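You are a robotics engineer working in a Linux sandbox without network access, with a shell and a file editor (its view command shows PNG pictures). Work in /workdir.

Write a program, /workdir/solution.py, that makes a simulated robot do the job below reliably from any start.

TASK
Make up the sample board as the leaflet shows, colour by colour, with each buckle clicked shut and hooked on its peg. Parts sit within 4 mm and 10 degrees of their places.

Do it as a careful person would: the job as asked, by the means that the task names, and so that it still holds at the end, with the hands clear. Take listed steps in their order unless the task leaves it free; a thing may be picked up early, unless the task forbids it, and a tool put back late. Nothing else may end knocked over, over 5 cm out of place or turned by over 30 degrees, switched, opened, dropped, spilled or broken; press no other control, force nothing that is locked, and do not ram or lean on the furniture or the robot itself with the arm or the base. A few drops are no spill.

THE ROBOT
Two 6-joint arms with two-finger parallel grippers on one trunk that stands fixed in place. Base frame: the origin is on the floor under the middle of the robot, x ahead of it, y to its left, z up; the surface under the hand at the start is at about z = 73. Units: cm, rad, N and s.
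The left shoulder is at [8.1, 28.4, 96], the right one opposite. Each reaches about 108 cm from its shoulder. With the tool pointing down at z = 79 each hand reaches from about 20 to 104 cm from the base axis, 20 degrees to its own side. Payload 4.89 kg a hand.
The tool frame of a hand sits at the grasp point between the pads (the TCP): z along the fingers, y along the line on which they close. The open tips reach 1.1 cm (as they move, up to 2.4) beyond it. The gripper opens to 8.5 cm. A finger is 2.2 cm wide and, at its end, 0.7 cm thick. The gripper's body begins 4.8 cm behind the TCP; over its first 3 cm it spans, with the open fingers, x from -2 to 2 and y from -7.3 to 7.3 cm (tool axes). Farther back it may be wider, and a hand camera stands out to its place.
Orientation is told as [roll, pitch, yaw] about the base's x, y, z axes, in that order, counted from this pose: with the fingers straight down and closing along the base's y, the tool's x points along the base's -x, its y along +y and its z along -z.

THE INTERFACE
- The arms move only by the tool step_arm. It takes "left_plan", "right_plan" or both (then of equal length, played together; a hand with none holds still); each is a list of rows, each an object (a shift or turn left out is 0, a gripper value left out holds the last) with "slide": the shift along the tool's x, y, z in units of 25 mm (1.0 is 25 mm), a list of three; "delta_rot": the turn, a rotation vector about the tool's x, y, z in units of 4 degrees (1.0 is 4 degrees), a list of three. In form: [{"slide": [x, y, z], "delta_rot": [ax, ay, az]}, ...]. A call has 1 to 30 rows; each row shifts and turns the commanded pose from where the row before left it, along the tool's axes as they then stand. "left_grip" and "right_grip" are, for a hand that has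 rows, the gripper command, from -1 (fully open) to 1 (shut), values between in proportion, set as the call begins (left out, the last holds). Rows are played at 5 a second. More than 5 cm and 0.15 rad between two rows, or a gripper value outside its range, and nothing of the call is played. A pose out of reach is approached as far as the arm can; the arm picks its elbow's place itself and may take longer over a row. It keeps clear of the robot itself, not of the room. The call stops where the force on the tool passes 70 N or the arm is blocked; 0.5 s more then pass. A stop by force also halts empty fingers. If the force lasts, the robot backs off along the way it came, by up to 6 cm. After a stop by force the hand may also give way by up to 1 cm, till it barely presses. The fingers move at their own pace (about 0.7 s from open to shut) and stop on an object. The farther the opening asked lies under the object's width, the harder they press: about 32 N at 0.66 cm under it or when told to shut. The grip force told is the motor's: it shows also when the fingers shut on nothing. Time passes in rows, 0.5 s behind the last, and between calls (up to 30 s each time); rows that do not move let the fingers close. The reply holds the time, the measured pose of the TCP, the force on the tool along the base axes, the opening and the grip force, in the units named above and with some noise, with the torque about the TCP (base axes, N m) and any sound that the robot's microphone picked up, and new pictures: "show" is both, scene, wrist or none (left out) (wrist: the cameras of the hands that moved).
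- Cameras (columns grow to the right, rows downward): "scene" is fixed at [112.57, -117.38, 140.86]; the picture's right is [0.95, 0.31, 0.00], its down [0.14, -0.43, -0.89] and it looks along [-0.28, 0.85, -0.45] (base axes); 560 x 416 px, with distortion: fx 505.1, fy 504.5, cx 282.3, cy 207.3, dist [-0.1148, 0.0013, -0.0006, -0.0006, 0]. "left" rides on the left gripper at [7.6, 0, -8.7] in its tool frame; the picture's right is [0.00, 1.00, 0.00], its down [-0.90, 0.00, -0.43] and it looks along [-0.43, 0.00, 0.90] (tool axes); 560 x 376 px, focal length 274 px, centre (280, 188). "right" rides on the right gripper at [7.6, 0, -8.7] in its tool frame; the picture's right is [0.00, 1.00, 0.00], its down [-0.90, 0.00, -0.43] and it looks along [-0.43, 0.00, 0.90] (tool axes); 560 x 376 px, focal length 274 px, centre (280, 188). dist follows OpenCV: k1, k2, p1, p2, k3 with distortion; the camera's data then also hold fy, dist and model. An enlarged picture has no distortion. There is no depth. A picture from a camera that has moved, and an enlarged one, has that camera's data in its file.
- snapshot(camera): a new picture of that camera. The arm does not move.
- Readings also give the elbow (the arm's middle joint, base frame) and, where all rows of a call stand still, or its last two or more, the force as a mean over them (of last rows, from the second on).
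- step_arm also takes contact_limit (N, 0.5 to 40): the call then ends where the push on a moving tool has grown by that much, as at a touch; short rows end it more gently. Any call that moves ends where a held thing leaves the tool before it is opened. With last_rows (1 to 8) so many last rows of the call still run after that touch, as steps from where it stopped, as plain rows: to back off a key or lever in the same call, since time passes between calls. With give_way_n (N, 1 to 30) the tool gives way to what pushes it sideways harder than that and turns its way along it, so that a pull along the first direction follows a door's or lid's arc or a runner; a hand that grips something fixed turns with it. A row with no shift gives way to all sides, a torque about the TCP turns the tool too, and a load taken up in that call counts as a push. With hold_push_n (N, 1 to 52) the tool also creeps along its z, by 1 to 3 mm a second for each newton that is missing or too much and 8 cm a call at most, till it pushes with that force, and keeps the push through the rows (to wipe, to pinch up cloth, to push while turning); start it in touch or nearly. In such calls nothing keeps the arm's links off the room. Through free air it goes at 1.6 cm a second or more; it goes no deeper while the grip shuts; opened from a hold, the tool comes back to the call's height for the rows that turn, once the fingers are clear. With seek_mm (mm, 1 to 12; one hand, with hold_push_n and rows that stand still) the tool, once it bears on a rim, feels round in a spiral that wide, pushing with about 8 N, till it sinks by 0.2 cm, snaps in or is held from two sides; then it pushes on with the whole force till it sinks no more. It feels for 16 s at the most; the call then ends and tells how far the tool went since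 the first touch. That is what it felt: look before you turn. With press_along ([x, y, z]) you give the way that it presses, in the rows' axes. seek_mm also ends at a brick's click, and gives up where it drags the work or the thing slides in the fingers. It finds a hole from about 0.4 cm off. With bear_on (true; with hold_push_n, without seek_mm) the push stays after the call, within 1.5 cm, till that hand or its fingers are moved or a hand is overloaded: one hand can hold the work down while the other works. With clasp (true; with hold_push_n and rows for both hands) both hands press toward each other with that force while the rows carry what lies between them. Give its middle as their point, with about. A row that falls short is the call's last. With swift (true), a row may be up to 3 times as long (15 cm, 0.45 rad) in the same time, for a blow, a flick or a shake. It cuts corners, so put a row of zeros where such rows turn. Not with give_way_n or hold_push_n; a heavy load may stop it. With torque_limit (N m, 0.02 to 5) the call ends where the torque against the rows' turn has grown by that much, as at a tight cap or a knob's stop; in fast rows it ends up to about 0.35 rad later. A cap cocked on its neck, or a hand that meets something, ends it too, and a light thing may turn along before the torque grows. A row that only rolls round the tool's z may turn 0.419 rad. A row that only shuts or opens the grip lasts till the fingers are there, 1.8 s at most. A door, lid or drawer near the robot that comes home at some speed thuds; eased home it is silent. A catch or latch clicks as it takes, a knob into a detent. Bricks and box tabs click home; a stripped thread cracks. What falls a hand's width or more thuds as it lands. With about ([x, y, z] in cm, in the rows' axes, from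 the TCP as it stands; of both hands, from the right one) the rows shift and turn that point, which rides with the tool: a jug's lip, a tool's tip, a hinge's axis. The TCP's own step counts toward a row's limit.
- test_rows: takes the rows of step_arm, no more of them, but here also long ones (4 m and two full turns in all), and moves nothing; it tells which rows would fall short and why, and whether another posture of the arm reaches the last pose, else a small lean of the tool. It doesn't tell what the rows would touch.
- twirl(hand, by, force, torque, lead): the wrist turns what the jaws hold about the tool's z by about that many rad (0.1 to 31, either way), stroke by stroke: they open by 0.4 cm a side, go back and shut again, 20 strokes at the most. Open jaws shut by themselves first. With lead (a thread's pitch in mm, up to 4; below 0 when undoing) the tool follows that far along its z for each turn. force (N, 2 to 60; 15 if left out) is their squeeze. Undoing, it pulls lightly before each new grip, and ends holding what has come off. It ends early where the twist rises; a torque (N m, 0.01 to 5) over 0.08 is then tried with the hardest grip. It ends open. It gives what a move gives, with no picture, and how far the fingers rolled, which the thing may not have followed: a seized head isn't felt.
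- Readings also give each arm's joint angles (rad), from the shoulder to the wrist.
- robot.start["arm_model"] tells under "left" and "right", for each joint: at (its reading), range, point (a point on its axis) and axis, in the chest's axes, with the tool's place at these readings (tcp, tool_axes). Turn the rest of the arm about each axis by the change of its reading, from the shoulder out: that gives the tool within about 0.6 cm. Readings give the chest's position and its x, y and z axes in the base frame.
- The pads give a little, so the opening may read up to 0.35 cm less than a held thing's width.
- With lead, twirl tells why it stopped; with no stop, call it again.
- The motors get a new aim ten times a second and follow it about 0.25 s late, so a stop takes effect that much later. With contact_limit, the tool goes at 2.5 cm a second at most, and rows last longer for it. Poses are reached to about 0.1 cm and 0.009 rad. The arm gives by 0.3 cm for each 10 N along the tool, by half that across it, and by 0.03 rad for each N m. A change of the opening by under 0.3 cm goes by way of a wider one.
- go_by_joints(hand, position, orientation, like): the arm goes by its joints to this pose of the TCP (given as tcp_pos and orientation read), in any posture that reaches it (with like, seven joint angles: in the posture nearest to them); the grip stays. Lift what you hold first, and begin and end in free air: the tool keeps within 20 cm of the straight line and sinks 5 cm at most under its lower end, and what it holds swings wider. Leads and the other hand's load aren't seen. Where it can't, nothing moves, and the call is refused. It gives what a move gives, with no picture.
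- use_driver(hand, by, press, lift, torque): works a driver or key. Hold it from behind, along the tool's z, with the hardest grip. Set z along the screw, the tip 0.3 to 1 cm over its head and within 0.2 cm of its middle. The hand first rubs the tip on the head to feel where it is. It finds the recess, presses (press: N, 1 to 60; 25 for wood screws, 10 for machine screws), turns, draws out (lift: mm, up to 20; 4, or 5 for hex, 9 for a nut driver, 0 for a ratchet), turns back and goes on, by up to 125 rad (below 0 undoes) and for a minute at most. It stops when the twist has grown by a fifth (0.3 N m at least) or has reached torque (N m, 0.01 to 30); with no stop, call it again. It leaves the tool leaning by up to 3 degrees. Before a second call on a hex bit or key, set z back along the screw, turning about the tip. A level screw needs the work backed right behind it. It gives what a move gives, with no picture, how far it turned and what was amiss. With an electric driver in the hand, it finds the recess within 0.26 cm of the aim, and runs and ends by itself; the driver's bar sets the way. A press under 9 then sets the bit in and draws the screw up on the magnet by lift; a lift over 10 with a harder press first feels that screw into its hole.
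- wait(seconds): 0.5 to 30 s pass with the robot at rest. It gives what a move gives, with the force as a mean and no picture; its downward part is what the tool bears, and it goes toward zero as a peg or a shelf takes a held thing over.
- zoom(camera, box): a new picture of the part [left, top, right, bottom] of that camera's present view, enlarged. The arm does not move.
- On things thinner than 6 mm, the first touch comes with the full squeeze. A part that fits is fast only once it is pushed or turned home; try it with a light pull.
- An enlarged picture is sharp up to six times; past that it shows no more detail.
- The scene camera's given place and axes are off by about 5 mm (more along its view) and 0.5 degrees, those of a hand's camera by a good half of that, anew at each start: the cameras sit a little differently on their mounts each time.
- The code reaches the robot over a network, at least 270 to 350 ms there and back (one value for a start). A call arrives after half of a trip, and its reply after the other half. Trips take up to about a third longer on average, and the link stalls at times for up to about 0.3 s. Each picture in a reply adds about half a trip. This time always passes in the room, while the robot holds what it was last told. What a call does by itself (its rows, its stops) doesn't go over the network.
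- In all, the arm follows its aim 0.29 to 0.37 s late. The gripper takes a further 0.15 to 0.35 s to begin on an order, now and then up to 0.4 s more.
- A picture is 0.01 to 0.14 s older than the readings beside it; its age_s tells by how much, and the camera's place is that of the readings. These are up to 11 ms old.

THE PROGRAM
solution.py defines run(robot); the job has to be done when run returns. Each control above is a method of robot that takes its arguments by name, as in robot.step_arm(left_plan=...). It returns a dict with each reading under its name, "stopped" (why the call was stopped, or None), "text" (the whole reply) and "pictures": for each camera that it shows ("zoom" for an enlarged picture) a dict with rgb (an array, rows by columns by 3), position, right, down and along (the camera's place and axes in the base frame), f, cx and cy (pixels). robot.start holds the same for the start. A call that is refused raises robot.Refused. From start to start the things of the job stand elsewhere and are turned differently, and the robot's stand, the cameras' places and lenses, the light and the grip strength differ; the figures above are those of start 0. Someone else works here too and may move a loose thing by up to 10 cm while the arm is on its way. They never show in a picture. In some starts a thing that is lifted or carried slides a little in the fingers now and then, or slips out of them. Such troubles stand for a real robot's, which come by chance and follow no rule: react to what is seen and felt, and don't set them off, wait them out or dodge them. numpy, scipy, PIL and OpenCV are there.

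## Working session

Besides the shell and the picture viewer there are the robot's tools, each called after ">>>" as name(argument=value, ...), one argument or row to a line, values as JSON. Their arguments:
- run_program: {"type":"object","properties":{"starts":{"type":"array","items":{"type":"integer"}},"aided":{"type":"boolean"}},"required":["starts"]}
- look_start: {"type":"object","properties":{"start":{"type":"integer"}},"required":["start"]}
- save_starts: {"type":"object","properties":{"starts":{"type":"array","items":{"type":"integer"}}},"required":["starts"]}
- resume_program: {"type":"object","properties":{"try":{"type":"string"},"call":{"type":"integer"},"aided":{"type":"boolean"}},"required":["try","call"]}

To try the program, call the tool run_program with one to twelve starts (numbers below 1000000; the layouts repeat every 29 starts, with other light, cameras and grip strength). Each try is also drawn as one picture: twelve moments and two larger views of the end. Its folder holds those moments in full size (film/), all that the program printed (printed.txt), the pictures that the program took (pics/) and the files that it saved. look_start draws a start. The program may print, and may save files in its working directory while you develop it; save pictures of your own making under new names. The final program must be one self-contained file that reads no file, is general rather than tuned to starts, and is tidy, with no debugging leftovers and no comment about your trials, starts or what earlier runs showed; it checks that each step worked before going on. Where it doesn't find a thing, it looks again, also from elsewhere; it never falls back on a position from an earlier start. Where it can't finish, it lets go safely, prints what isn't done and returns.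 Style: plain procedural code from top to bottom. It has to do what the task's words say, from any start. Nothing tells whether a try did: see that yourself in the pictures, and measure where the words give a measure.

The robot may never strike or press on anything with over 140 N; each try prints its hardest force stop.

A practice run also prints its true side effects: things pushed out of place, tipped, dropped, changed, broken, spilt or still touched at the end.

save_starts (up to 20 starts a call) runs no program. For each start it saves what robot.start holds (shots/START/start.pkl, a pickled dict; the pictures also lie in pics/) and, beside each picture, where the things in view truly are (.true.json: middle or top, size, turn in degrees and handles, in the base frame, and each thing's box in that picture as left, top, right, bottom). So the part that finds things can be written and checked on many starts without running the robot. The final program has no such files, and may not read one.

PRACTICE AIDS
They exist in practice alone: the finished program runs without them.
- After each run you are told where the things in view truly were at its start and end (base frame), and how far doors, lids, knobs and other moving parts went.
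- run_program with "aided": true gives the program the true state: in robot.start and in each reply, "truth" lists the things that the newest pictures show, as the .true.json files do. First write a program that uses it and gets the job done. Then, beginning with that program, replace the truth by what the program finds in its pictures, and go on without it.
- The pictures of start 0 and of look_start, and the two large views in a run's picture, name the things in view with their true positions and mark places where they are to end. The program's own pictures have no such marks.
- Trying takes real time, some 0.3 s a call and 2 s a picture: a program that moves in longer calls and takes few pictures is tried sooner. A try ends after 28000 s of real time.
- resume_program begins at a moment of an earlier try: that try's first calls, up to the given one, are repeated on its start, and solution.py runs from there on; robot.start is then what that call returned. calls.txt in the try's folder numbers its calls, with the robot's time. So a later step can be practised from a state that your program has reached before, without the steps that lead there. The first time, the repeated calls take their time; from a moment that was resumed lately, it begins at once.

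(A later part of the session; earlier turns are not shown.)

>>> run_program(
  starts=[51,52,53,54,55,32,39,46],
  aided=true,
)

```text
start 51: the program ran to its end; ended at 1333 s after 636 calls; force stops 0; side effects: none; picture: runs/024_start51/film.png
truly, at the start (base frame, cm): sample board middle [83.9, -8.7, 74.2], turned -44.0 degrees; red buckle socket middle [107.0, -31.2, 73.6], turned -34.0 degrees; red cord toggle middle [84.8, 7.3, 74.7], turned -73.0 degrees; yellow buckle socket middle [75.7, 12.3, 73.6], turned -89.0 degrees; yellow cord toggle middle [74.1, -17.6, 74.7], turned -115.0 degrees; green buckle socket middle [109.0, -17.5, 73.6], turned -71.0 degrees; green cord toggle middle [77.5, -23.7, 74.7], turned 80.0 degrees; black buckle socket middle [64.2, 13.1, 73.6], turned -9.0 degrees; black cord toggle middle [99.7, -19.1, 74.7], turned -66.0 degrees; blue sign middle [69.7, 27.2, 76.5], turned -9.0 degrees; red buckle clip middle [67.5, 5.2, 73.6], turned -59.0 degrees; yellow buckle clip middle [96.0, -25.5, 73.6], turned -32.0 degrees; green buckle clip middle [54.7, 5.0, 73.6], turned -60.0 degrees; black buckle clip middle [83.9, -30.2, 73.6], turned -79.0 degrees; sign rest middle [69.7, 27.2, 73.7], turned -9.0 degrees; green webbing roll middle [84.4, 38.4, 76.7], turned 45.0 degrees
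truly, at the end (base frame, cm): sample board middle [84.1, -8.5, 74.2], turned -44.0 degrees; red buckle socket middle [76.3, -1.1, 74.9], turned -44.0 degrees; red cord toggle middle [79.5, 2.3, 75.9], turned -45.0 degrees; yellow buckle socket middle [81.4, -6.0, 74.9], turned -44.0 degrees; yellow cord toggle middle [84.8, -2.7, 75.9], turned -44.0 degrees; green buckle socket middle [86.5, -11.1, 74.8], turned -45.0 degrees; green cord toggle middle [89.9, -7.7, 75.9], turned -45.0 degrees; black buckle socket middle [91.7, -16.1, 74.9], turned -45.0 degrees; black cord toggle middle [95.1, -12.8, 75.9], turned -43.0 degrees; blue sign middle [89.4, -3.1, 77.2], turned 135.0 degrees; red buckle clip middle [74.7, -2.7, 74.9], turned 136.0 degrees; yellow buckle clip middle [79.8, -7.6, 74.9], turned -44.0 degrees; green buckle clip middle [85.0, -12.7, 74.8], turned -45.0 degrees; black buckle clip middle [90.1, -17.7, 74.9], turned -45.0 degrees
test drop
the black socket has slipped out of the fingers
test drop
the red clip has slipped out of the fingers
stopped in row 8 (right hand): the held thing left the tool; the commanded pose is now the measured one
the green toggle has slipped out of the fingers
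stopped in row 1 (right hand): the held thing left the tool; the commanded pose is now the measured one
the black toggle has slipped out of the fingers
test drop
the blue sign has slipped out of the fingers
The board is made up.

start 52: the program ran to its end; ended at 1001 s after 478 calls; force stops 0; side effects: none; picture: runs/024_start52/film.png
truly, at the start (base frame, cm): sample board middle [88.7, -12.4, 74.2], turned -47.0 degrees; red buckle socket middle [105.2, -38.4, 73.6], turned -54.0 degrees; red cord toggle middle [107.4, -19.5, 74.7], turned -60.0 degrees; yellow buckle socket middle [68.1, -3.6, 73.6], turned -47.0 degrees; yellow cord toggle middle [77.6, -26.4, 74.7], turned -84.0 degrees; green buckle socket middle [105.0, -28.0, 73.6], turned -39.0 degrees; green cord toggle middle [81.9, -28.4, 74.7], turned -38.0 degrees; black buckle socket middle [72.9, 4.6, 73.6], turned -72.0 degrees; black cord toggle middle [83.1, -32.5, 74.7], turned -130.0 degrees; blue sign middle [67.7, 15.2, 76.5], turned -19.0 degrees; red buckle clip middle [65.5, -13.0, 73.6], turned -83.0 degrees; yellow buckle clip middle [97.6, -33.2, 73.6], turned -20.0 degrees; green buckle clip middle [57.1, -4.4, 73.6], turned -55.0 degrees; black buckle clip middle [88.9, -41.4, 73.6], turned -68.0 degrees; sign rest middle [67.7, 15.2, 73.7], turned -19.0 degrees; green webbing roll middle [84.4, 31.3, 76.7], turned 45.0 degrees
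truly, at the end (base frame, cm): sample board middle [88.9, -12.2, 74.2], turned -47.0 degrees; red buckle socket middle [81.4, -4.4, 74.8], turned -47.0 degrees; red cord toggle middle [85.9, 5.5, 74.1], turned 52.0 degrees; yellow buckle socket middle [86.4, -9.6, 74.9], turned -48.0 degrees; yellow cord toggle middle [89.8, -6.4, 75.9], turned -47.0 degrees; green buckle socket middle [91.2, -14.9, 74.9], turned -48.0 degrees; green cord toggle middle [94.8, -11.7, 75.9], turned 132.0 degrees; black buckle socket middle [96.2, -20.3, 74.8], turned -47.0 degrees; black cord toggle middle [99.6, -17.0, 75.9], turned -47.0 degrees; blue sign middle [94.4, -7.0, 77.2], turned -47.0 degrees; red buckle clip middle [79.8, -6.0, 74.8], turned -47.0 degrees; yellow buckle clip middle [84.7, -11.1, 74.9], turned -48.0 degrees; green buckle clip middle [89.6, -16.4, 74.9], turned -48.0 degrees; black buckle clip middle [94.5, -21.8, 74.8], turned -47.0 degrees
test drop
the yellow socket has slipped out of the fingers
test drop
the black clip has slipped out of the fingers
test drop
the red toggle has slipped out of the fingers
no hand can take: red toggle
no hand can take: red toggle
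test drop
the blue sign has slipped out of the fingers
Not done: red toggle

start 53: the program ran to its end; ended at 1489 s after 749 calls; force stops 0; side effects: none; picture: runs/024_start53/film.png
truly, at the start (base frame, cm): sample board middle [80.7, -7.8, 74.2], turned -42.0 degrees; red buckle socket middle [107.8, -33.2, 73.6], turned -5.0 degrees; red cord toggle middle [56.8, -14.3, 74.7], turned -116.0 degrees; yellow buckle socket middle [77.3, 17.0, 73.6], turned -41.0 degrees; yellow cord toggle middle [62.2, -16.4, 74.7], turned 162.0 degrees; green buckle socket middle [102.7, -23.5, 73.6], turned -33.0 degrees; green cord toggle middle [78.1, -24.4, 74.7], turned 107.0 degrees; black buckle socket middle [70.9, 10.7, 73.6], turned -35.0 degrees; black cord toggle middle [61.7, -11.0, 74.7], turned 137.0 degrees; blue sign middle [70.4, 27.3, 76.5], turned 21.0 degrees; red buckle clip middle [61.7, 1.7, 73.6], turned -45.0 degrees; yellow buckle clip middle [94.7, -27.3, 73.6], turned -35.0 degrees; green buckle clip middle [54.1, -3.1, 73.6], turned -59.0 degrees; black buckle clip middle [85.1, -37.4, 73.6], turned -88.0 degrees; sign rest middle [70.4, 27.3, 73.7], turned 21.0 degrees; green webbing roll middle [80.8, 34.8, 76.7], turned 45.0 degrees
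truly, at the end (base frame, cm): sample board middle [81.0, -7.4, 74.2], turned -42.0 degrees; red buckle socket middle [72.8, -0.4, 74.8], turned -42.0 degrees; red cord toggle middle [76.0, 3.1, 75.9], turned -43.0 degrees; yellow buckle socket middle [78.2, -5.2, 74.8], turned -42.0 degrees; yellow cord toggle middle [77.9, -4.3, 77.2], turned 149.0 degrees; green buckle socket middle [83.4, -9.9, 74.9], turned -43.0 degrees; green cord toggle middle [86.7, -6.4, 75.9], turned 137.0 degrees; black buckle socket middle [88.9, -14.7, 74.9], turned -42.0 degrees; black cord toggle middle [92.0, -11.2, 75.9], turned -42.0 degrees; blue sign middle [86.0, -1.7, 77.2], turned -42.0 degrees; red buckle clip middle [71.3, -2.0, 74.8], turned -42.0 degrees; yellow buckle clip middle [76.7, -6.9, 74.8], turned -42.0 degrees; green buckle clip middle [81.9, -11.6, 74.9], turned -43.0 degrees; black buckle clip middle [87.4, -16.4, 74.9], turned -42.0 degrees
test drop
the yellow socket has slipped out of the fingers
test drop
the green clip has slipped out of the fingers
the black clip is not where it should be
the yellow toggle is not where it should be
test drop
the yellow toggle has slipped out of the fingers
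test drop
the blue sign has slipped out of the fingers
Not done: yellow toggle

start 54: the program ran to its end; ended at 1843 s after 922 calls; force stops 0; side effects: none; picture: runs/024_start54/film.png
truly, at the start (base frame, cm): sample board middle [76.4, -12.9, 74.2], turned -49.0 degrees; red buckle socket middle [101.3, -36.8, 73.6], turned -13.0 degrees; red cord toggle middle [75.4, -34.0, 74.7], turned -53.0 degrees; yellow buckle socket middle [65.3, 9.9, 73.6], turned -42.0 degrees; yellow cord toggle middle [80.8, 3.3, 74.7], turned -154.0 degrees; green buckle socket middle [102.6, -21.1, 73.6], turned -17.0 degrees; green cord toggle middle [64.6, -26.5, 74.7], turned -42.0 degrees; black buckle socket middle [47.4, 6.8, 73.6], turned -20.0 degrees; black cord toggle middle [65.1, 1.8, 74.7], turned 115.0 degrees; blue sign middle [69.1, 20.6, 76.5], turned 12.0 degrees; red buckle clip middle [57.6, -0.9, 73.6], turned -62.0 degrees; yellow buckle clip middle [90.8, -33.1, 73.6], turned -45.0 degrees; green buckle clip middle [50.6, -12.2, 73.6], turned -68.0 degrees; black buckle clip middle [82.8, -39.6, 73.6], turned -60.0 degrees; sign rest middle [69.1, 20.6, 73.7], turned 12.0 degrees; green webbing roll middle [77.3, 31.3, 76.7], turned 45.0 degrees
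truly, at the end (base frame, cm): sample board middle [76.7, -12.6, 74.2], turned -48.0 degrees; red buckle socket middle [69.3, -4.6, 74.9], turned -49.0 degrees; red cord toggle middle [73.0, -1.5, 75.9], turned -49.0 degrees; yellow buckle socket middle [74.1, -10.1, 74.9], turned -48.0 degrees; yellow cord toggle middle [77.7, -7.0, 75.9], turned -48.0 degrees; green buckle socket middle [53.3, 10.4, 73.6], turned 0.0 degrees; green cord toggle middle [82.5, -12.3, 75.9], turned -49.0 degrees; black buckle socket middle [83.7, -20.8, 74.9], turned -50.0 degrees; black cord toggle middle [87.3, -17.6, 75.9], turned -48.0 degrees; blue sign middle [82.1, 1.4, 73.2], turned -56.0 degrees; red buckle clip middle [67.7, -6.1, 74.9], turned -49.0 degrees; yellow buckle clip middle [72.5, -11.5, 74.9], turned -48.0 degrees; green buckle clip middle [50.6, -12.2, 73.6], turned -68.0 degrees; black buckle clip middle [82.0, -22.2, 74.9], turned -50.0 degrees
test drop
the black socket has slipped out of the fingers
the green socket does not go into its place
the green socket does not go into its place
the green socket does not go into its place
the green socket does not go into its place
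the green socket does not go into its place
the black socket is not where it should be
the yellow clip does not go into its place
test drop
the black clip has slipped out of the fingers
test drop
the yellow toggle has slipped out of the fingers
test drop
the blue sign has slipped out of the fingers
no hand can take: blue sign
no hand can take: blue sign
Not done: green socket, green clip, blue sign

start 55: the program crashed; ended at 990 s after 469 calls; force stops 0; side effects: sb toggle red is still touched; picture: runs/024_start55/film.png
truly, at the start (base frame, cm): sample board middle [82.5, -8.8, 74.2], turned -38.0 degrees; red buckle socket middle [101.9, -37.6, 73.6], turned -53.0 degrees; red cord toggle middle [71.8, -20.2, 74.7], turned -21.0 degrees; yellow buckle socket middle [69.4, 12.1, 73.6], turned -43.0 degrees; yellow cord toggle middle [64.8, -14.3, 74.7], turned 46.0 degrees; green buckle socket middle [102.3, -21.3, 73.6], turned -72.0 degrees; green cord toggle middle [42.0, 4.9, 74.7], turned 145.0 degrees; black buckle socket middle [53.5, 12.7, 73.6], turned -41.0 degrees; black cord toggle middle [51.4, -9.5, 74.7], turned -166.0 degrees; blue sign middle [66.6, 23.3, 76.5], turned -6.0 degrees; red buckle clip middle [64.3, 3.0, 73.6], turned -26.0 degrees; yellow buckle clip middle [93.8, -28.1, 73.6], turned -16.0 degrees; green buckle clip middle [53.2, 0.7, 73.6], turned -55.0 degrees; black buckle clip middle [83.2, -36.3, 73.6], turned -55.0 degrees; sign rest middle [66.6, 23.3, 73.7], turned -6.0 degrees; green webbing roll middle [80.8, 34.8, 76.7], turned 45.0 degrees
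truly, at the end (base frame, cm): sample board middle [82.7, -8.5, 74.2], turned -38.0 degrees; red buckle socket middle [74.0, -2.1, 74.9], turned -37.0 degrees; red cord toggle middle [71.7, -20.2, 79.2], turned -21.0 degrees; yellow buckle socket middle [79.7, -6.5, 74.9], turned -37.0 degrees; yellow cord toggle middle [64.8, -14.3, 74.7], turned 46.0 degrees; green cord toggle middle [42.0, 4.9, 74.7], turned 145.0 degrees; black buckle socket middle [91.1, -15.2, 74.9], turned -38.0 degrees; black cord toggle middle [51.4, -9.5, 74.7], turned -166.0 degrees; blue sign middle [66.6, 23.3, 76.5], turned -6.0 degrees; red buckle clip middle [72.6, -3.8, 74.9], turned -37.0 degrees; yellow buckle clip middle [78.3, -8.3, 74.9], turned -37.0 degrees; green buckle clip middle [53.2, 0.7, 73.6], turned -55.0 degrees; black buckle clip middle [89.7, -17.0, 74.9], turned -38.0 degrees; sample board leaflet middle [103.7, 6.6, 86.3], turned -44.0 degrees; sign rest middle [66.6, 23.3, 73.7], turned -6.0 degrees
test drop
the black socket has slipped out of the fingers
the green socket does not go into its place
the green socket does not go into its place
the green socket does not go into its place
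the green socket does not go into its place
the green socket does not go into its place
the green socket does not go into its place
the black socket is not where it should be
test drop
the yellow clip has slipped out of the fingers
Traceback (most recent call last):
  File "solution.py", line 1972, in run
    try: _run(_R(robot))
         ~~~~^^^^^^^^^^^
  File "solution.py", line 1889, in run
    work(world)
    ~~~~^^^^^^^
  File "solution.py", line 1873, in work
    attempt(world, advance)
    ~~~~~~~^^^^^^^^^^^^^^^^
  File "solution.py", line 1848, in attempt
    step(world, *arguments)
    ~~~~^^^^^^^^^^^^^^^^^^^
  File "solution.py", line 1925, in g
    try: r=f(*a,**k)
           ~^^^^^^^^
  File "solution.py", line 1821, in advance
    seat_part(world, plan['hand'])
    ~~~~~~~~~^^^^^^^^^^^^^^^^^^^^^
  File "solution.py", line 1925, in g
    try: r=f(*a,**k)
           ~^^^^^^^^
  File "solution.py", line 1719, in seat_part
    hover(world, hand, place @ shift(y=-LANE * (part[1] == 'clip')) @ inv(grip))
    ~~~~~^^^^^^^^^^^^^^^^^^^^^^^^^^^^^^^^^^^^^^^^^^^^^^^^^^^^^^^^^^^^^^^^^^^^^^^
  File "solution.py", line 1925, in g
    try: r=f(*a,**k)
           ~^^^^^^^^
  File "solution.py", line 1556, in hover
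    travel(world, hand, raised(world['board'] @ tool, HOVER))
    ~~~~~~^^^^^^^^^^^^^^^^^^^^^^^^^^^^^^^^^^^^^^^^^^^^^^^^^^^
  File "solution.py", line 1991, in travel
    follow(world,hand,P[1:k])
    ~~~~~~^^^^^^^^^^^^^^^^^^^
  File "solution.py", line 1929, in g
    after(r,b,*a,**k); return r
    ~~~~~^^^^^^^^^^^^
  File "solution.py", line 1947, in _fo
    def _fo(r,b,w,h,poses,*a,**k): _E.append((tool_pose(w,h)-poses[-1])[:3,3])
                                                             ~~~~~^^^^
IndexError: list index out of range

start 32: the program crashed; ended at 565 s after 266 calls; force stops 0; side effects: sb clip black is still touched; picture: runs/024_start32/film.png
truly, at the start (base frame, cm): sample board middle [74.5, 48.5, 74.2], turned 7.0 degrees; red buckle socket middle [106.8, 53.5, 73.6], turned 39.0 degrees; red cord toggle middle [70.7, 31.6, 74.7], turned -106.0 degrees; yellow buckle socket middle [52.3, 56.4, 73.6], turned -4.0 degrees; yellow cord toggle middle [51.9, 41.2, 74.7], turned 81.0 degrees; green buckle socket middle [96.8, 58.3, 73.6], turned 6.0 degrees; green cord toggle middle [39.6, 31.1, 74.7], turned 109.0 degrees; black buckle socket middle [37.1, 50.1, 73.6], turned 12.0 degrees; black cord toggle middle [47.8, 50.3, 74.7], turned -143.0 degrees; blue sign middle [41.9, 60.2, 76.5], turned 59.0 degrees; red buckle clip middle [53.8, 47.6, 73.6], turned -7.0 degrees; yellow buckle clip middle [95.4, 47.1, 73.6], turned 8.0 degrees; green buckle clip middle [50.5, 32.0, 73.6], turned 36.0 degrees; black buckle clip middle [98.0, 32.3, 73.6], turned 11.0 degrees; sign rest middle [41.9, 60.2, 73.7], turned 59.0 degrees; green webbing roll middle [42.5, 81.8, 76.7], turned 90.0 degrees
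truly, at the end (base frame, cm): sample board middle [74.5, 48.7, 74.2], turned 6.0 degrees; red buckle socket middle [63.8, 47.2, 74.9], turned 7.0 degrees; red cord toggle middle [70.7, 31.6, 74.7], turned -106.0 degrees; yellow buckle socket middle [70.9, 48.1, 74.9], turned 6.0 degrees; yellow cord toggle middle [51.9, 41.2, 74.7], turned 81.0 degrees; green buckle socket middle [78.1, 48.9, 74.9], turned 6.0 degrees; green cord toggle middle [39.6, 31.1, 74.7], turned 109.0 degrees; black buckle socket middle [85.3, 49.6, 74.8], turned 6.0 degrees; black cord toggle middle [47.8, 50.3, 74.7], turned -143.0 degrees; blue sign middle [41.9, 60.2, 76.5], turned 59.0 degrees; red buckle clip middle [64.0, 45.0, 74.9], turned 7.0 degrees; yellow buckle clip middle [71.2, 45.9, 74.9], turned 6.0 degrees; green buckle clip middle [78.3, 46.7, 74.9], turned 6.0 degrees; black buckle clip middle [98.0, 32.3, 78.1], turned 11.0 degrees; lock barrel middle [127.0, 45.8, 74.8], turned 14.0 degrees; lock barrel middle [132.5, 39.3, 74.8], turned 35.0 degrees
test drop
the yellow socket has slipped out of the fingers
Traceback (most recent call last):
  File "solution.py", line 1972, in run
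    try: _run(_R(robot))
         ~~~~^^^^^^^^^^^
  File "solution.py", line 1889, in run
    work(world)
    ~~~~^^^^^^^
  File "solution.py", line 1873, in work
    attempt(world, advance)
    ~~~~~~~^^^^^^^^^^^^^^^^
  File "solution.py", line 1848, in attempt
    step(world, *arguments)
    ~~~~^^^^^^^^^^^^^^^^^^^
  File "solution.py", line 1925, in g
    try: r=f(*a,**k)
           ~^^^^^^^^
  File "solution.py", line 1821, in advance
    seat_part(world, plan['hand'])
    ~~~~~~~~~^^^^^^^^^^^^^^^^^^^^^
  File "solution.py", line 1925, in g
    try: r=f(*a,**k)
           ~^^^^^^^^
  File "solution.py", line 1719, in seat_part
    hover(world, hand, place @ shift(y=-LANE * (part[1] == 'clip')) @ inv(grip))
    ~~~~~^^^^^^^^^^^^^^^^^^^^^^^^^^^^^^^^^^^^^^^^^^^^^^^^^^^^^^^^^^^^^^^^^^^^^^^
  File "solution.py", line 1925, in g
    try: r=f(*a,**k)
           ~^^^^^^^^
  File "solution.py", line 1556, in hover
    travel(world, hand, raised(world['board'] @ tool, HOVER))
    ~~~~~~^^^^^^^^^^^^^^^^^^^^^^^^^^^^^^^^^^^^^^^^^^^^^^^^^^^
  File "solution.py", line 1991, in travel
    follow(world,hand,P[1:k])
    ~~~~~~^^^^^^^^^^^^^^^^^^^
  File "solution.py", line 1929, in g
    after(r,b,*a,**k); return r
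    ~~~~~^^^^^^^^^^^^
  File "solution.py", line 1947, in _fo
    def _fo(r,b,w,h,poses,*a,**k): _E.append((tool_pose(w,h)-poses[-1])[:3,3])
                                                             ~~~~~^^^^
IndexError: list index out of range

start 39: the program ran to its end; ended at 1592 s after 730 calls; force stops 0; side effects: sb sign on the floor; picture: runs/024_start39/film.png
truly, at the start (base frame, cm): sample board middle [87.9, -7.5, 74.2], turned 141.0 degrees; red buckle socket middle [110.6, -30.8, 73.6], turned -42.0 degrees; red cord toggle middle [87.7, -36.9, 74.7], turned -170.0 degrees; yellow buckle socket middle [73.1, 9.8, 73.6], turned -29.0 degrees; yellow cord toggle middle [102.6, -40.0, 74.7], turned 78.0 degrees; green buckle socket middle [108.4, -17.3, 73.6], turned -17.0 degrees; green cord toggle middle [75.6, -22.6, 74.7], turned 65.0 degrees; black buckle socket middle [65.9, 13.8, 73.6], turned -5.0 degrees; black cord toggle middle [90.5, -30.2, 74.7], turned 122.0 degrees; blue sign middle [77.3, 22.1, 76.5], turned -8.0 degrees; red buckle clip middle [69.9, -11.6, 73.6], turned -49.0 degrees; yellow buckle clip middle [103.4, -27.0, 73.6], turned -23.0 degrees; green buckle clip middle [61.7, -1.9, 73.6], turned -31.0 degrees; black buckle clip middle [96.1, -35.9, 73.6], turned -34.0 degrees; green webbing roll middle [87.9, 34.8, 76.7], turned 45.0 degrees; sign rest middle [77.3, 22.1, 73.7], turned -8.0 degrees
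truly, at the end (base frame, cm): sample board middle [87.7, -7.7, 74.2], turned 141.0 degrees; red buckle socket middle [96.2, -14.4, 74.9], turned 141.0 degrees; red cord toggle middle [117.9, -16.5, 74.7], turned 81.0 degrees; yellow buckle socket middle [90.6, -9.9, 74.9], turned 141.0 degrees; yellow cord toggle middle [87.5, -13.6, 75.9], turned 140.0 degrees; green buckle socket middle [85.1, -5.3, 74.8], turned 140.0 degrees; green cord toggle middle [82.0, -9.0, 75.9], turned -39.0 degrees; black buckle socket middle [79.5, -0.6, 74.8], turned 141.0 degrees; black cord toggle middle [76.5, -4.3, 75.9], turned -40.0 degrees; blue sign middle [52.9, 29.3, 0.2], turned -16.0 degrees; red buckle clip middle [97.6, -12.7, 74.9], turned 141.0 degrees; yellow buckle clip middle [92.1, -8.2, 74.9], turned 141.0 degrees; green buckle clip middle [86.5, -3.6, 74.8], turned 140.0 degrees; black buckle clip middle [80.9, 1.1, 74.8], turned 141.0 degrees
test drop
the green socket has slipped out of the fingers
test drop
the green clip has slipped out of the fingers
test drop
the red toggle has slipped out of the fingers
no hand can get a view of the place
no hand can get a view of the place
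no hand can get a view of the place
no hand can get a view of the place
no hand can get a view of the place
no hand can get a view of the place
no hand can get a view of the place
no hand can get a view of the place
no hand can get a view of the place
no hand can get a view of the place
no hand can get a view of the place
no hand can get a view of the place
no hand can get a view of the place
no hand can get a view of the place
no hand can get a view of the place
no hand can get a view of the place
no hand can get a view of the place
no hand can get a view of the place
no hand can get a view of the place
no hand can get a view of the place
no hand can get a view of the place
no hand can get a view of the place
no hand can get a view of the place
no hand can get a view of the place
no hand can get a view of the place
no hand can get a view of the place
no hand can get a view of the place
test drop
the blue sign has slipped out of the fingers
Not done: red toggle, blue sign

start 46: the program ran to its end; ended at 1722 s after 861 calls; force stops 0; side effects: none; picture: runs/024_start46/film.png
truly, at the start (base frame, cm): sample board middle [87.0, -13.2, 74.2], turned -129.0 degrees; red buckle socket middle [108.6, -27.0, 73.6], turned -62.0 degrees; red cord toggle middle [66.0, -12.5, 74.7], turned 53.0 degrees; yellow buckle socket middle [71.9, 15.0, 73.6], turned -52.0 degrees; yellow cord toggle middle [99.8, -34.2, 74.7], turned -135.0 degrees; green buckle socket middle [104.3, -21.1, 73.6], turned -39.0 degrees; green cord toggle middle [85.0, 7.2, 74.7], turned -77.0 degrees; black buckle socket middle [62.8, 20.3, 73.6], turned -48.0 degrees; black cord toggle middle [56.5, -0.4, 74.7], turned 86.0 degrees; blue sign middle [71.8,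 29.1, 76.5], turned 53.0 degrees; red buckle clip middle [65.9, -4.9, 73.6], turned -47.0 degrees; yellow buckle clip middle [97.7, -25.1, 73.6], turned -50.0 degrees; green buckle clip middle [62.4, 4.0, 73.6], turned -38.0 degrees; black buckle clip middle [90.2, -34.4, 73.6], turned -76.0 degrees; sign rest middle [71.8, 29.1, 73.7], turned 53.0 degrees; green webbing roll middle [84.4, 38.4, 76.7], turned 45.0 degrees
truly, at the end (base frame, cm): sample board middle [87.2, -13.4, 74.2], turned -129.0 degrees; red buckle socket middle [93.9, -4.9, 74.9], turned -129.0 degrees; red cord toggle middle [97.6, -7.9, 75.9], turned 51.0 degrees; yellow buckle socket middle [89.3, -10.4, 74.8], turned -129.0 degrees; yellow cord toggle middle [93.1, -13.5, 75.9], turned 49.0 degrees; green buckle socket middle [84.8, -16.0, 74.8], turned -129.0 degrees; green cord toggle middle [88.5, -19.0, 75.9], turned -129.0 degrees; black buckle socket middle [80.3, -21.5, 74.9], turned -130.0 degrees; black cord toggle middle [84.0, -24.6, 75.9], turned 50.0 degrees; blue sign middle [93.2, -18.1, 77.2], turned 51.0 degrees; red buckle clip middle [92.2, -3.5, 74.9], turned -129.0 degrees; yellow buckle clip middle [88.8, -12.3, 76.1], turned -104.0 degrees; green buckle clip middle [83.1, -14.6, 74.8], turned -129.0 degrees; black buckle clip middle [78.6, -20.1, 74.9], turned -130.0 degrees
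test drop
the yellow socket has slipped out of the fingers
test drop
the yellow clip has slipped out of the fingers
the yellow toggle does not go into its place
test drop
the red toggle has slipped out of the fingers
stopped in row 24 (right hand): the held thing left the tool; the commanded pose is now the measured one
the red toggle has slipped out of the fingers
stopped in row 15 (left hand): the held thing left the tool; the commanded pose is now the measured one
the red toggle has slipped out of the fingers
test drop
the blue sign has slipped out of the fingers
Not done: yellow clip
```

```bash
cd /workdir; ls; ls dev src; wc -l src/*; diff -r src /tmp/src_023
```

```text
dev
pics
runs
shots
solution.py
src
start0
dev:
base.py
build.py
collect.py
collect2.py
drop.py
drop2.py
dry.py
ed.py
endcheck.py
evalfit.py
fake.py
fitboard.py
fl.sh
leaf.pkl
lib.py
log.py
mont.py
names.py
plantest.py
prep.py
reach.py
reach2.py
replay.py
shapefit.py
solution_023.py
spot.py
spotstat.py
stage1.py
stress.py
synth.py
truth.py
util.py

src:
10_geometry.py
20_arm.py
25_motion.py
30_vision.py
33_board.py
36_parts.py
40_plan.py
45_look.py
50_work.py
60_main.py
  174 src/10_geometry.py
   89 src/20_arm.py
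  158 src/25_motion.py
  210 src/30_vision.py
  138 src/33_board.py
  160 src/36_parts.py
  336 src/40_plan.py
  228 src/45_look.py
  271 src/50_work.py
  132 src/60_main.py
 1896 total
diff -r src/33_board.py /tmp/src_023/33_board.py
38c38
<     wrong = sum(colour_within(view, silhouette(view, [piece], pose), hidden) not in (colour, 'white', None)
---
>     wrong = sum(colour_within(view, silhouette(view, [piece], pose), hidden) not in (colour, None)
68c68
<     best, best_score = None, 0.55
---
>     best, best_score = None, 0.7
diff -r src/40_plan.py /tmp/src_023/40_plan.py
48c48
<                 for heading in np.radians(np.arange(0, 360, 15)) for lean in np.radians(np.arange(-50, 51, 10))]
---
>                 for heading in np.radians(np.arange(0, 360, 15)) for lean in np.radians(np.arange(-40, 41, 10))]
271,278d270
< def nearing_plan(world, part):
<     """A way to bring the part well nearer, where it can be gripped in more ways, or None."""
<     def reach(pose):
<         return min(reach_to(world, hand, pose[:3, 3]) for hand in world['hands'])
< 
<     return staged_plan(world, part, lambda spot: reach(spot) < reach(world['parts'][part]) - 15)
< 
< 
284,285c276
<     planners = [passing_plan] * (todo == [SIGN]) + [staged_plan, clearing_plan, nearing_plan]
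<     for planner, part in itertools.product(planners, todo):
---
>     for planner, part in itertools.product([passing_plan] * (todo == [SIGN]) + [staged_plan, clearing_plan], todo):
diff -r src/45_look.py /tmp/src_023/45_look.py
65c65
<                                                        ('right', 0.3, 38), ('left', -0.3, 38)))
---
>                                                        ('right', 0.3, 32), ('left', -0.3, 32)))
81c81
<                         np.clip(reach_to(world, hand, centre) - short, 38, 64))
---
>                         np.clip(reach_to(world, hand, centre) - short, 32, 64))
```

```bash
cd /workdir; cat dev/fl.sh; cat dev/drop2.py; ls runs | tail -20
```

```text
#!/bin/sh
grep -v "settle\| touch\| board \[0.[6-9]" /workdir/runs/$1/log.txt | sed 's/np.float64//g; s/  */ /g'
_DROPS={}
_travel=travel
def travel(world,hand,goal):
    if not _DROPS:
        rng=np.random.default_rng(int(1e3*abs(sum(world['robot'].start['left_contact_force'])+sum(world['robot'].start['left_tcp_pos'])))+SALT)
        for kind in KINDS: _DROPS[('blue' if kind=='sign' else COLOURS[rng.integers(4)],kind)]=[rng.uniform(*RANGE)]
    h=world['held'][hand]
    if h and _DROPS.get(h[0]):
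        frac=_DROPS[h[0]].pop(0)
        if not world['held'][other(hand)]: park(world,other(hand))
        P=[tool_pose(world,hand)]+route(world,hand,goal); k=max(1,min(len(P)-1,int(len(P)*frac)))
        follow(world,hand,P[1:k])
        Q=[tool_pose(world,hand)]+P[k:k+2]; Q=[Q[0]]+line(Q[0],Q[-1],1.5)[:3]
        step_arm(world,hand,[row_between(a,b) for a,b in zip(Q,Q[1:])],**{hand+'_grip':float(np.clip(1-(opening_of(world,hand)+0.8)/4.27,-1,1))})
        step_arm(world,hand,[{}]*5); set_fingers(world,hand,0); _log('DROP',name(h[0]),'%.2f'%frac,apply(inv(world['board']),middle(h[0],tool_pose(world,hand)@h[1])))
        raise Trouble('test drop')
    _travel(world,hand,goal)
023_start301
023_start302
023_start304
023_start305
023_start306
023_start307
023_start308
023_start309
023_start310
023_start311
023_start317
023_start318
024_start32
024_start39
024_start46
024_start51
024_start52
024_start53
024_start54
024_start55
```

```bash
cd /workdir; cat src/10_geometry.py src/20_arm.py src/25_motion.py
```

```text
"""Makes up the sample board: sockets, clips, toggles, then the sign. Units: cm, rad, N."""
import collections
import functools
import itertools

import cv2
import numpy as np
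from scipy import ndimage
from scipy.spatial import Delaunay
from scipy.spatial.transform import Rotation

HANDS = ('left', 'right')
COLOURS = ('red', 'yellow', 'green', 'black')
TABLE = 73.0
X, Y, Z = np.eye(3)


# ---------------------------------------------------------------- poses (4 x 4 matrices)

def shift(x=0.0, y=0.0, z=0.0):
    pose = np.eye(4)
    pose[:3, 3] = x, y, z
    return pose


def turn(vector):
    pose = np.eye(4)
    pose[:3, :3] = cv2.Rodrigues(np.array(vector, float))[0]
    return pose


def rotvec(matrix):
    return Rotation.from_matrix(matrix[:3, :3]).as_rotvec()


def inv(pose):
    return np.linalg.inv(pose)


def apply(pose, points):
    return np.asarray(points, float) @ pose[:3, :3].T + pose[:3, 3]


def nudged(pose, step):
    """The pose shifted by step[:3] and turned by step[3:] in its own axes."""
    return pose @ shift(*step[:3]) @ turn(step[3:])


def standing(x, y, z, yaw):
    return shift(x, y, z) @ turn(Z * yaw)


def yaw_of(pose):
    return np.arctan2(pose[1, 0], pose[0, 0])


def raised(pose, height):
    return shift(z=height) @ pose


def wrap(angle):
    return (angle + np.pi) % (2 * np.pi) - np.pi


def gap(a, b):
    """Distance and angle between two poses."""
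    return np.linalg.norm(a[:3, 3] - b[:3, 3]), np.linalg.norm(rotvec(inv(a) @ b))


DOWN = turn(Y * np.pi)


# ---------------------------------------------------------------- shapes (unions of convex pieces)

def prism(outline, z0, z1):
    return np.array([(x, y, z) for x, y in outline for z in (z0, z1)], float)


def block(x0, x1, y0, y1, z0, z1):
    return prism(itertools.product((x0, x1), (y0, y1)), z0, z1)


def across(half, z0, z1):
    """A prism that is symmetric in x, from the right half of its outline."""
    return prism(half + [(-x, y) for x, y in half], z0, z1)


def mirrored(piece):
    return [piece, piece * [-1, 1, 1]]


def lathe(profile, x=0.0, y=0.0):
    angles = np.arange(32) * np.pi / 16
    return np.array([(x + r * np.cos(a), y + r * np.sin(a), z) for r, z in profile for a in angles])


# Parts: x across, y toward the back of the board, z up from the underside.
SHAPES = {
    'socket': [across([(2.28, -2.47), (2.28, -1.61), (1.6, -1.23)], 0, 1.3),
               block(-1.6, 1.6, -1.7, 0.5, 0, 1.3),
               across([(1.6, 0), (2.28, 0.47), (2.28, 1.32)], 0, 1.3),
               *mirrored(block(1.98, 2.28, 1, 2.47, 0, 1.3)),
               block(-2.1, 2.1, 2, 2.5, 0.15, 1.15)],
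    'clip': [block(-2.27, 2.27, -1.07, -0.32, 0, 1.3),
             *mirrored(block(1.97, 2.27, -2.96, -0.8, 0, 1.3)),
             block(-2.1, 2.1, -2, -1.58, 0.38, 0.92),
             block(-2.1, 2.1, -2.96, -2.52, 0.05, 1.25),
             across([(0.42, -0.4), (0.42, 2.44), (0.18, 3)], 0.3, 1),
             *mirrored(prism([(1.52, -0.4), (1.98, -0.4), (1.98, 0.9), (1.65, 0.9)], 0.3, 1)),
             *mirrored(prism([(1.65, 0.71), (2.22, 0.71), (2.22, 1.7), (1.68, 2.7), (1.38, 2.57)], 0.3, 1))],
    'toggle': [lathe([(0.95, 0), (0.95, 2.15)]), lathe([(0.7, 2), (0.7, 2.7)]),
               lathe([(0.92, 2.62), (0.92, 3.04), (0.6, 3.32), (0.2, 3.4)])],
    'sign': [block(-6, 6, -0.2, 0.2, 0, 6)],
}
WIDTH = {'socket': 4.6, 'clip': 4.6, 'toggle': 1.9, 'sign': 0.4}
TALL = {'toggle': 3.4, 'sign': 6.0}
HOLE_HEIGHT = 1.45
SIGN = ('blue', 'sign')
PARTS = [(colour, kind) for kind in ('socket', 'clip', 'toggle') for colour in COLOURS] + [SIGN]
REST = block(-4, 4, -1.8, 1.8, -0.5, 0.9)
LEAFLET = block(-21, 21, 0, 0.3, 0, 29.7)

# The board: origin in the middle of its top face, y toward the sign's slot.
BOARD_HEIGHT = 1.21
COLUMN = dict(zip(COLOURS, (np.arange(4) - 1.5) * 7.2))
PATCH_Y, PEG_Y, CUP_Y, SLOT_Y = -7.475, 1.44, 4.623, 7.59
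PEG_WIDTH = 3.72
SHUT, BUCKLE_LENGTH = 2.2, 7.72
SEAT_Y = {'socket': PEG_Y - 1.64, 'clip': PEG_Y - 1.64 - SHUT, 'toggle': CUP_Y, 'sign': SLOT_Y}
FITTINGS = [block(-6.55, 6.55, SLOT_Y - 0.72, SLOT_Y + 0.72, 0, 1.2),
            *[block(x - PEG_WIDTH / 2, x + PEG_WIDTH / 2, PEG_Y - 0.25, PEG_Y + 0.25, 0, 1.2)
              for x in COLUMN.values()],
            *[lathe([(1.35, 0), (1.35, 0.85)], x, CUP_Y) for x in COLUMN.values()]]
SLAB = block(-15, 15, -8.8, 8.8, -BOARD_HEIGHT, 0)
LEAFLET_LEAN = 0.47


def seat(part):
    """Where a part belongs, in the board's frame."""
    colour, kind = part
    return shift(COLUMN.get(colour, 0.0), SEAT_Y[kind])


def upright(pose):
    return pose[2, 2] > 0.9


def middle(part, pose):
    corners = np.vstack(SHAPES[part[1]])
    return apply(pose, (corners.min(0) + corners.max(0)) / 2)


def tip_length(opening):
    return np.interp(opening, [1.7, 3.0, 4.0, 5.14, 6.42, 8.54], [2.42, 2.36, 2.27, 2.10, 1.81, 1.11])


def finger_pieces(opening):
    """Pads, finger backs and linkages in the tool's frame."""
    tip, half = tip_length(opening), opening / 2
    linkage = np.array([(x, y, z) for x in (-1.7, 1.7) for y, z in
                        ((half + 0.1, tip - 4.0), (half + 1.6, tip - 3.9), (half + 3.7, tip - 4.6),
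                         (7.2, -7.6), (1.0, -7.6))])
    pieces = [block(-1.1, 1.1, half, half + 0.75, tip - 3.8, tip),
              block(-0.8, 0.8, half + 0.7, half + 1.4, tip - 4.2, tip - 0.6), linkage]
    return pieces + [piece * [1, -1, 1] for piece in pieces]


@functools.lru_cache(None)
def hand_points(opening):
    """Points over the surface of the gripper and its camera, in the tool's frame."""
    pieces = finger_pieces(opening) + [block(-2, 2, -2, 2, -10, -4.7), block(6.4, 9.9, -1.4, 1.4, -11.4, -8.1),
                                       block(-5.6, -3.2, -1.7, 1.7, -11.7, -8), block(3, 7, -0.5, 0.5, -12, -9.5)]
    points = [a + (b - a) * t for piece in pieces for a, b in itertools.combinations(piece, 2) for t in (1 / 3, 2 / 3)]
    return np.vstack(pieces + points + [lathe([(4, z) for z in (-10, -13, -16, -19)])[::2]])


# ---------------------------------------------------------------- reach and clearance

ROLL_STOP = 3.03


def read_arm(model, chest):
    points = np.array(model['point']) + chest
    hinge, tcp = np.array(model['axis'][1]), np.array(model['tcp']) + chest
    flat = points - np.outer(points @ hinge, hinge)
    return {'base': points[0], 'side': (tcp - points[0]) @ hinge,
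            'upper': np.linalg.norm(flat[3] - flat[1]), 'fore': np.linalg.norm(flat[4] - flat[3]),
            'wrist': abs((points[6] - points[5]) @ model['axis'][5]),
            'tool': abs((points[5] - tcp) @ model['axis'][6])}


def posture(arm, tool):
    """Elbow bend, wrist roll and joint centres for a tool pose, or None where it is out of reach."""
    along = tool[:3, 2]
    wrist = tool[:3, 3] - arm['tool'] * along
    dx, dy = (wrist - arm['base'])[:2]
    if np.hypot(dx, dy) < 25:
        return None
    heading = np.arctan2(dy, dx) - np.arcsin(arm['side'] / np.hypot(dx, dy))
    ahead, hinge = np.array([np.cos(heading), np.sin(heading), 0]), np.array([-np.sin(heading), np.cos(heading), 0])
    if abs(along @ hinge) > 0.9:
        return None
    link = np.cross(along, hinge) / np.sqrt(1 - (along @ hinge) ** 2)
    knuckle = wrist - arm['wrist'] * link
    end = knuckle - arm['side'] * hinge - arm['base']
    span, a, b = np.linalg.norm(end), arm['upper'], arm['fore']
    bend = np.arccos(np.clip((span ** 2 - a * a - b * b) / (2 * a * b), -1, 1))
    if not 0.2 < bend < 2.55:
        return None
    rise = np.arctan2(end[2], end @ ahead) + np.arcsin(b * np.sin(bend) / span)
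    elbow = a * (np.cos(rise) * ahead + np.sin(rise) * Z)
    forearm = [arm['base'] + end + (elbow - end) * t for t in (0, 0.15, 0.3, 0.5, 0.75, 1)]
    return {'bend': bend, 'roll': np.arctan2(link @ tool[:3, 1], -link @ tool[:3, 0]),
            'joints': np.array([wrist, knuckle, knuckle - arm['side'] * hinge / 2] + forearm)}


def box(pose, points):
    """An obstacle round points given in the pose's frame: three rows that map into it, and its half sizes."""
    low, high = points.min(0), points.max(0)
    return np.vstack([inv(pose @ shift(*(low + high) / 2))[:3], np.append((high - low) / 2, 0)])


def distance(points, boxes, enough=3.0):
    """The least distance from the points to the boxes, up to what is enough; below 0 inside."""
    boxes, centre = np.reshape(boxes, (-1, 4, 4)), points.mean(0)
    radius = np.linalg.norm(points - centre, axis=1).max()
    beyond = np.maximum(abs(boxes[:, :3, :3] @ centre + boxes[:, :3, 3]) - boxes[:, 3, :3], 0)
    near = boxes[np.linalg.norm(beyond, axis=1) < radius + enough]
    out = abs(near[:, :3, :3] @ points.T + near[:, :3, 3:]) - near[:, 3, :3, None]
    return (np.sqrt((np.maximum(out, 0) ** 2).sum(1)) + np.minimum(out.max(1), 0)).min(initial=enough)


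def backdrop(world):
    """Boxes round the leaflet and what may lie behind it: low clutter and a wall, both beyond the rearmost part."""
    leaflet = world['leaflet']
    poses = [world.get('rest', leaflet), *world['parts'].values()]
    x, y, _ = apply(inv(leaflet), [pose[:3, 3] for pose in poses]).T
    boxes = [box(leaflet @ turn(-X * LEAFLET_LEAN), block(-22, 22, -0.3, 10, 0, 31))]
    for side in (-100, 100):
        rear = np.clip(y[x * side > 0].max(initial=0), 1.5, 10.5)
        boxes += [box(leaflet, block(0, side, rear + beyond, 60, 0, top)) for beyond, top in ((5, 5.5), (15.5, 80))]
    return boxes


def obstacles(world, without=()):
    """Boxes round all that is known to stand on the table."""
    boxes = [box(pose, np.vstack(SHAPES[part[1]])) for part, pose in world['parts'].items() if part not in without]
    if 'rest' in world:
        boxes.append(box(world['rest'], REST))
    if 'board' in world:
        boxes += [box(world['board'], piece) for piece in FITTINGS + [SLAB] * ('slab' not in without)]
    return boxes + (backdrop(world) if 'leaflet' in world else [])


def room(world, hand, tool, points, boxes, roll=ROLL_STOP - 0.12):
    """Clearance of the hand (its points) and the arm at a tool pose, and the posture; -inf where out of reach."""
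    state = posture(world['arms'][hand], tool)
    if state is None or abs(state['roll']) > roll:
        return -np.inf, None
    placed, bulky, joints = apply(tool, points), points[:, 2] < -4, state['joints']
    return min(distance(placed[~bulky], boxes), distance(placed[bulky], boxes, 3.6) - 0.6,
               distance(joints, boxes, 9.5) - 6.5, placed[bulky, 2].min() - TABLE - 1,
               joints[:, 2].min() - TABLE - 7), state


# ---------------------------------------------------------------- moving

class Trouble(Exception):
    """A step did not work as meant."""


class NoWay(Trouble):
    """No clear way leads to a goal; the hand has not moved."""


def other(hand):
    return HANDS[hand == 'left']


def tool_pose(world, hand):
    reply = world['reply']
    tilt = turn(Rotation.from_euler('xyz', reply[hand + '_orientation']).as_rotvec())
    return shift(*reply[hand + '_tcp_pos']) @ tilt @ DOWN


def opening_of(world, hand):
    return world['reply'][hand + '_gripper_width']


def step_arm(world, hand, rows, **options):
    world['reply'] = world['robot'].step_arm(**{hand + '_plan': rows}, **options)
    world['snaps'] += 'snap' in world['reply']['text']
    return world['reply']


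def row_between(a, b):
    step = inv(a) @ b
    return {'slide': (step[:3, 3] / 2.5).tolist(), 'delta_rot': (rotvec(step) / np.radians(4)).tolist()}


def line(start, end, stride):
    """Poses along the straight way, without the first."""
    length, angle = gap(start, end)
    count = int(max(1, np.ceil(length / stride), np.ceil(angle / 0.1)))
    move, spin = end[:3, 3] - start[:3, 3], rotvec(inv(start) @ end)
    return [shift(*move * k / count) @ start @ turn(spin * k / count) for k in range(1, count + 1)]


def follow(world, hand, poses, touch=None):
    """Moves through the poses. With touch (N) it stops at a contact, and returns whether it met one."""
    poses = [tool_pose(world, hand)] + poses
    rows = [row_between(a, b) for a, b in zip(poses, poses[1:])] + [{}, {}]
    for first in range(0, len(rows), 30):
        reply = step_arm(world, hand, rows[first:first + 30], **({'contact_limit': touch} if touch else {}))
        if reply['stopped']:
            if touch and 'as much as was asked' in reply['stopped']:
                return True
            raise Trouble(reply['stopped'])
    if gap(tool_pose(world, hand), poses[-1])[0] > 1.5 or gap(tool_pose(world, hand), poses[-1])[1] > 0.1:
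        raise Trouble('the %s hand fell short of its goal' % hand)
    return False


def slide(world, hand, goal, stride=2.0, touch=None):
    return follow(world, hand, line(tool_pose(world, hand), goal, stride), touch)


def settle(world, hand, goal, tolerance):
    """Corrects in small steps till the hand is at the goal; its height matters less."""
    for _ in range(4):
        now = tool_pose(world, hand)
        error, askew = (goal - now)[:3, 3], gap(now, goal)[1] > 0.009
        if np.linalg.norm(error * [1, 1, 0.4]) < tolerance and not askew:
            break
        slide(world, hand, goal if askew else shift(*error) @ now, 0.5)


def set_fingers(world, hand, opening):
    command = float(np.clip(1 - opening / 4.27, -1, 1))
    step_arm(world, hand, [{}], **{hand + '_grip': command})
    step_arm(world, hand, [{}, {}])
    return opening_of(world, hand)


def polar(arm, tool):
    """A tool pose as bearing, radius and height round the shoulder, with its lean and the spin of the wrist."""
    dx, dy = (tool[:3, 3] - arm['base'])[:2]
    bearing = np.arctan2(dy, dx)
    local = turn(-Z * bearing) @ tool
    axis = np.cross(-Z, local[:3, 2])
    lean = axis * np.arccos(np.clip(-local[2, 2], -1, 1)) / max(np.linalg.norm(axis), 1e-9)
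    roll = (posture(arm, tool) or {'roll': 0})['roll']
    spin = wrap(yaw_of(turn(-lean) @ local @ DOWN) + roll) - roll
    return np.array([bearing, np.hypot(dx, dy), tool[2, 3], lean[0], lean[1], spin])


def sweep(arm, start, end):
    """Poses between two sets of polar values; the wrist never rolls through its stop."""
    change = abs(end - start)
    length = np.linalg.norm(change[:3] * [max(start[1], end[1]), 1, 1])
    count = int(np.ceil(max(length / 3, (change[0] + np.hypot(*change[3:5]) + change[5]) / 0.13) - 0.01))
    return [standing(*arm['base'][:2], height, bearing) @ shift(radius) @ turn((tip, lean, 0)) @ turn(Z * spin) @ DOWN
            for bearing, radius, height, tip, lean, spin in np.linspace(start, end, count + 1)[1:]]


def other_arm(world, hand):
    """Boxes round the arm that rests."""
    tool = tool_pose(world, other(hand))
    state = posture(world['arms'][other(hand)], tool)
    return [box(tool, block(-7, 11, -8, 8, -29, 3))] + [box(shift(*joint), block(-7, 7, -7, 7, -7, 7))
                                                        for joint in (state['joints'] if state else [])]


def load_points(world, hand):
    """The corners of the held part, in the tool's frame."""
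    if not world['held'][hand]:
        return np.zeros((0, 3))
    part, grip = world['held'][hand]
    return apply(grip, np.vstack(SHAPES[part[1]]))


def route(world, hand, goal):
    """A low, clear way to the goal for the hand and what it holds: up, across and down."""
    arm, start = world['arms'][hand], tool_pose(world, hand)
    points = np.vstack([hand_points(round(opening_of(world, hand), 1)), load_points(world, hand)])
    table = box(shift(z=TABLE), block(-200, 200, -200, 200, -50, 0))
    boxes = np.array(obstacles(world) + other_arm(world, hand) + [table])
    ends = [(pose, room(world, hand, pose, points, boxes, ROLL_STOP)[0]) for pose in (start, goal)]
    first, last = polar(arm, start), polar(arm, goal)

    def corner(values, height, inward):
        radius = max(values[1] - inward, min(values[1], 36))
        return np.array([values[0], radius, max(values[2], height), *values[3:]])

    def passable(pose):
        """Near its ends the way may be as tight as they are."""
        need = min([2.0] + [max(clear, -50) - 0.4 + 0.25 * gap(pose, end)[0] for end, clear in ends if clear > -np.inf])
        near_start = gap(pose, start)[0] < 3.1 and ends[0][1] == -np.inf
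        return near_start or room(world, hand, pose, points, boxes, ROLL_STOP)[0] >= need

    for height, inward in itertools.product(TABLE + np.array([0, 9, 12, 16, 21, 28, 36]), (0, 3, 8, 16, 30, 50)):
        stops = [first, corner(first, height, inward), corner(last, height, inward), last]
        poses = [pose for a, b in zip(stops, stops[1:]) for pose in sweep(arm, a, b)]
        if all(map(passable, poses)):
            return poses or [goal]
    raise NoWay('no clear way for the %s hand' % hand)


def park(world, hand):
    base = world['arms'][hand]['base']
    goal = standing(*base[:2], TABLE + 38, 0.25 * np.sign(base[1])) @ shift(35) @ DOWN
    if gap(tool_pose(world, hand), goal)[0] > 2:
        follow(world, hand, route(world, hand, goal))


def travel(world, hand, goal):
    """Brings one hand to the goal, with the other out of its way unless that holds something."""
    if not world['held'][other(hand)]:
        park(world, other(hand))
    world['active'] = hand
    follow(world, hand, route(world, hand, goal))
```

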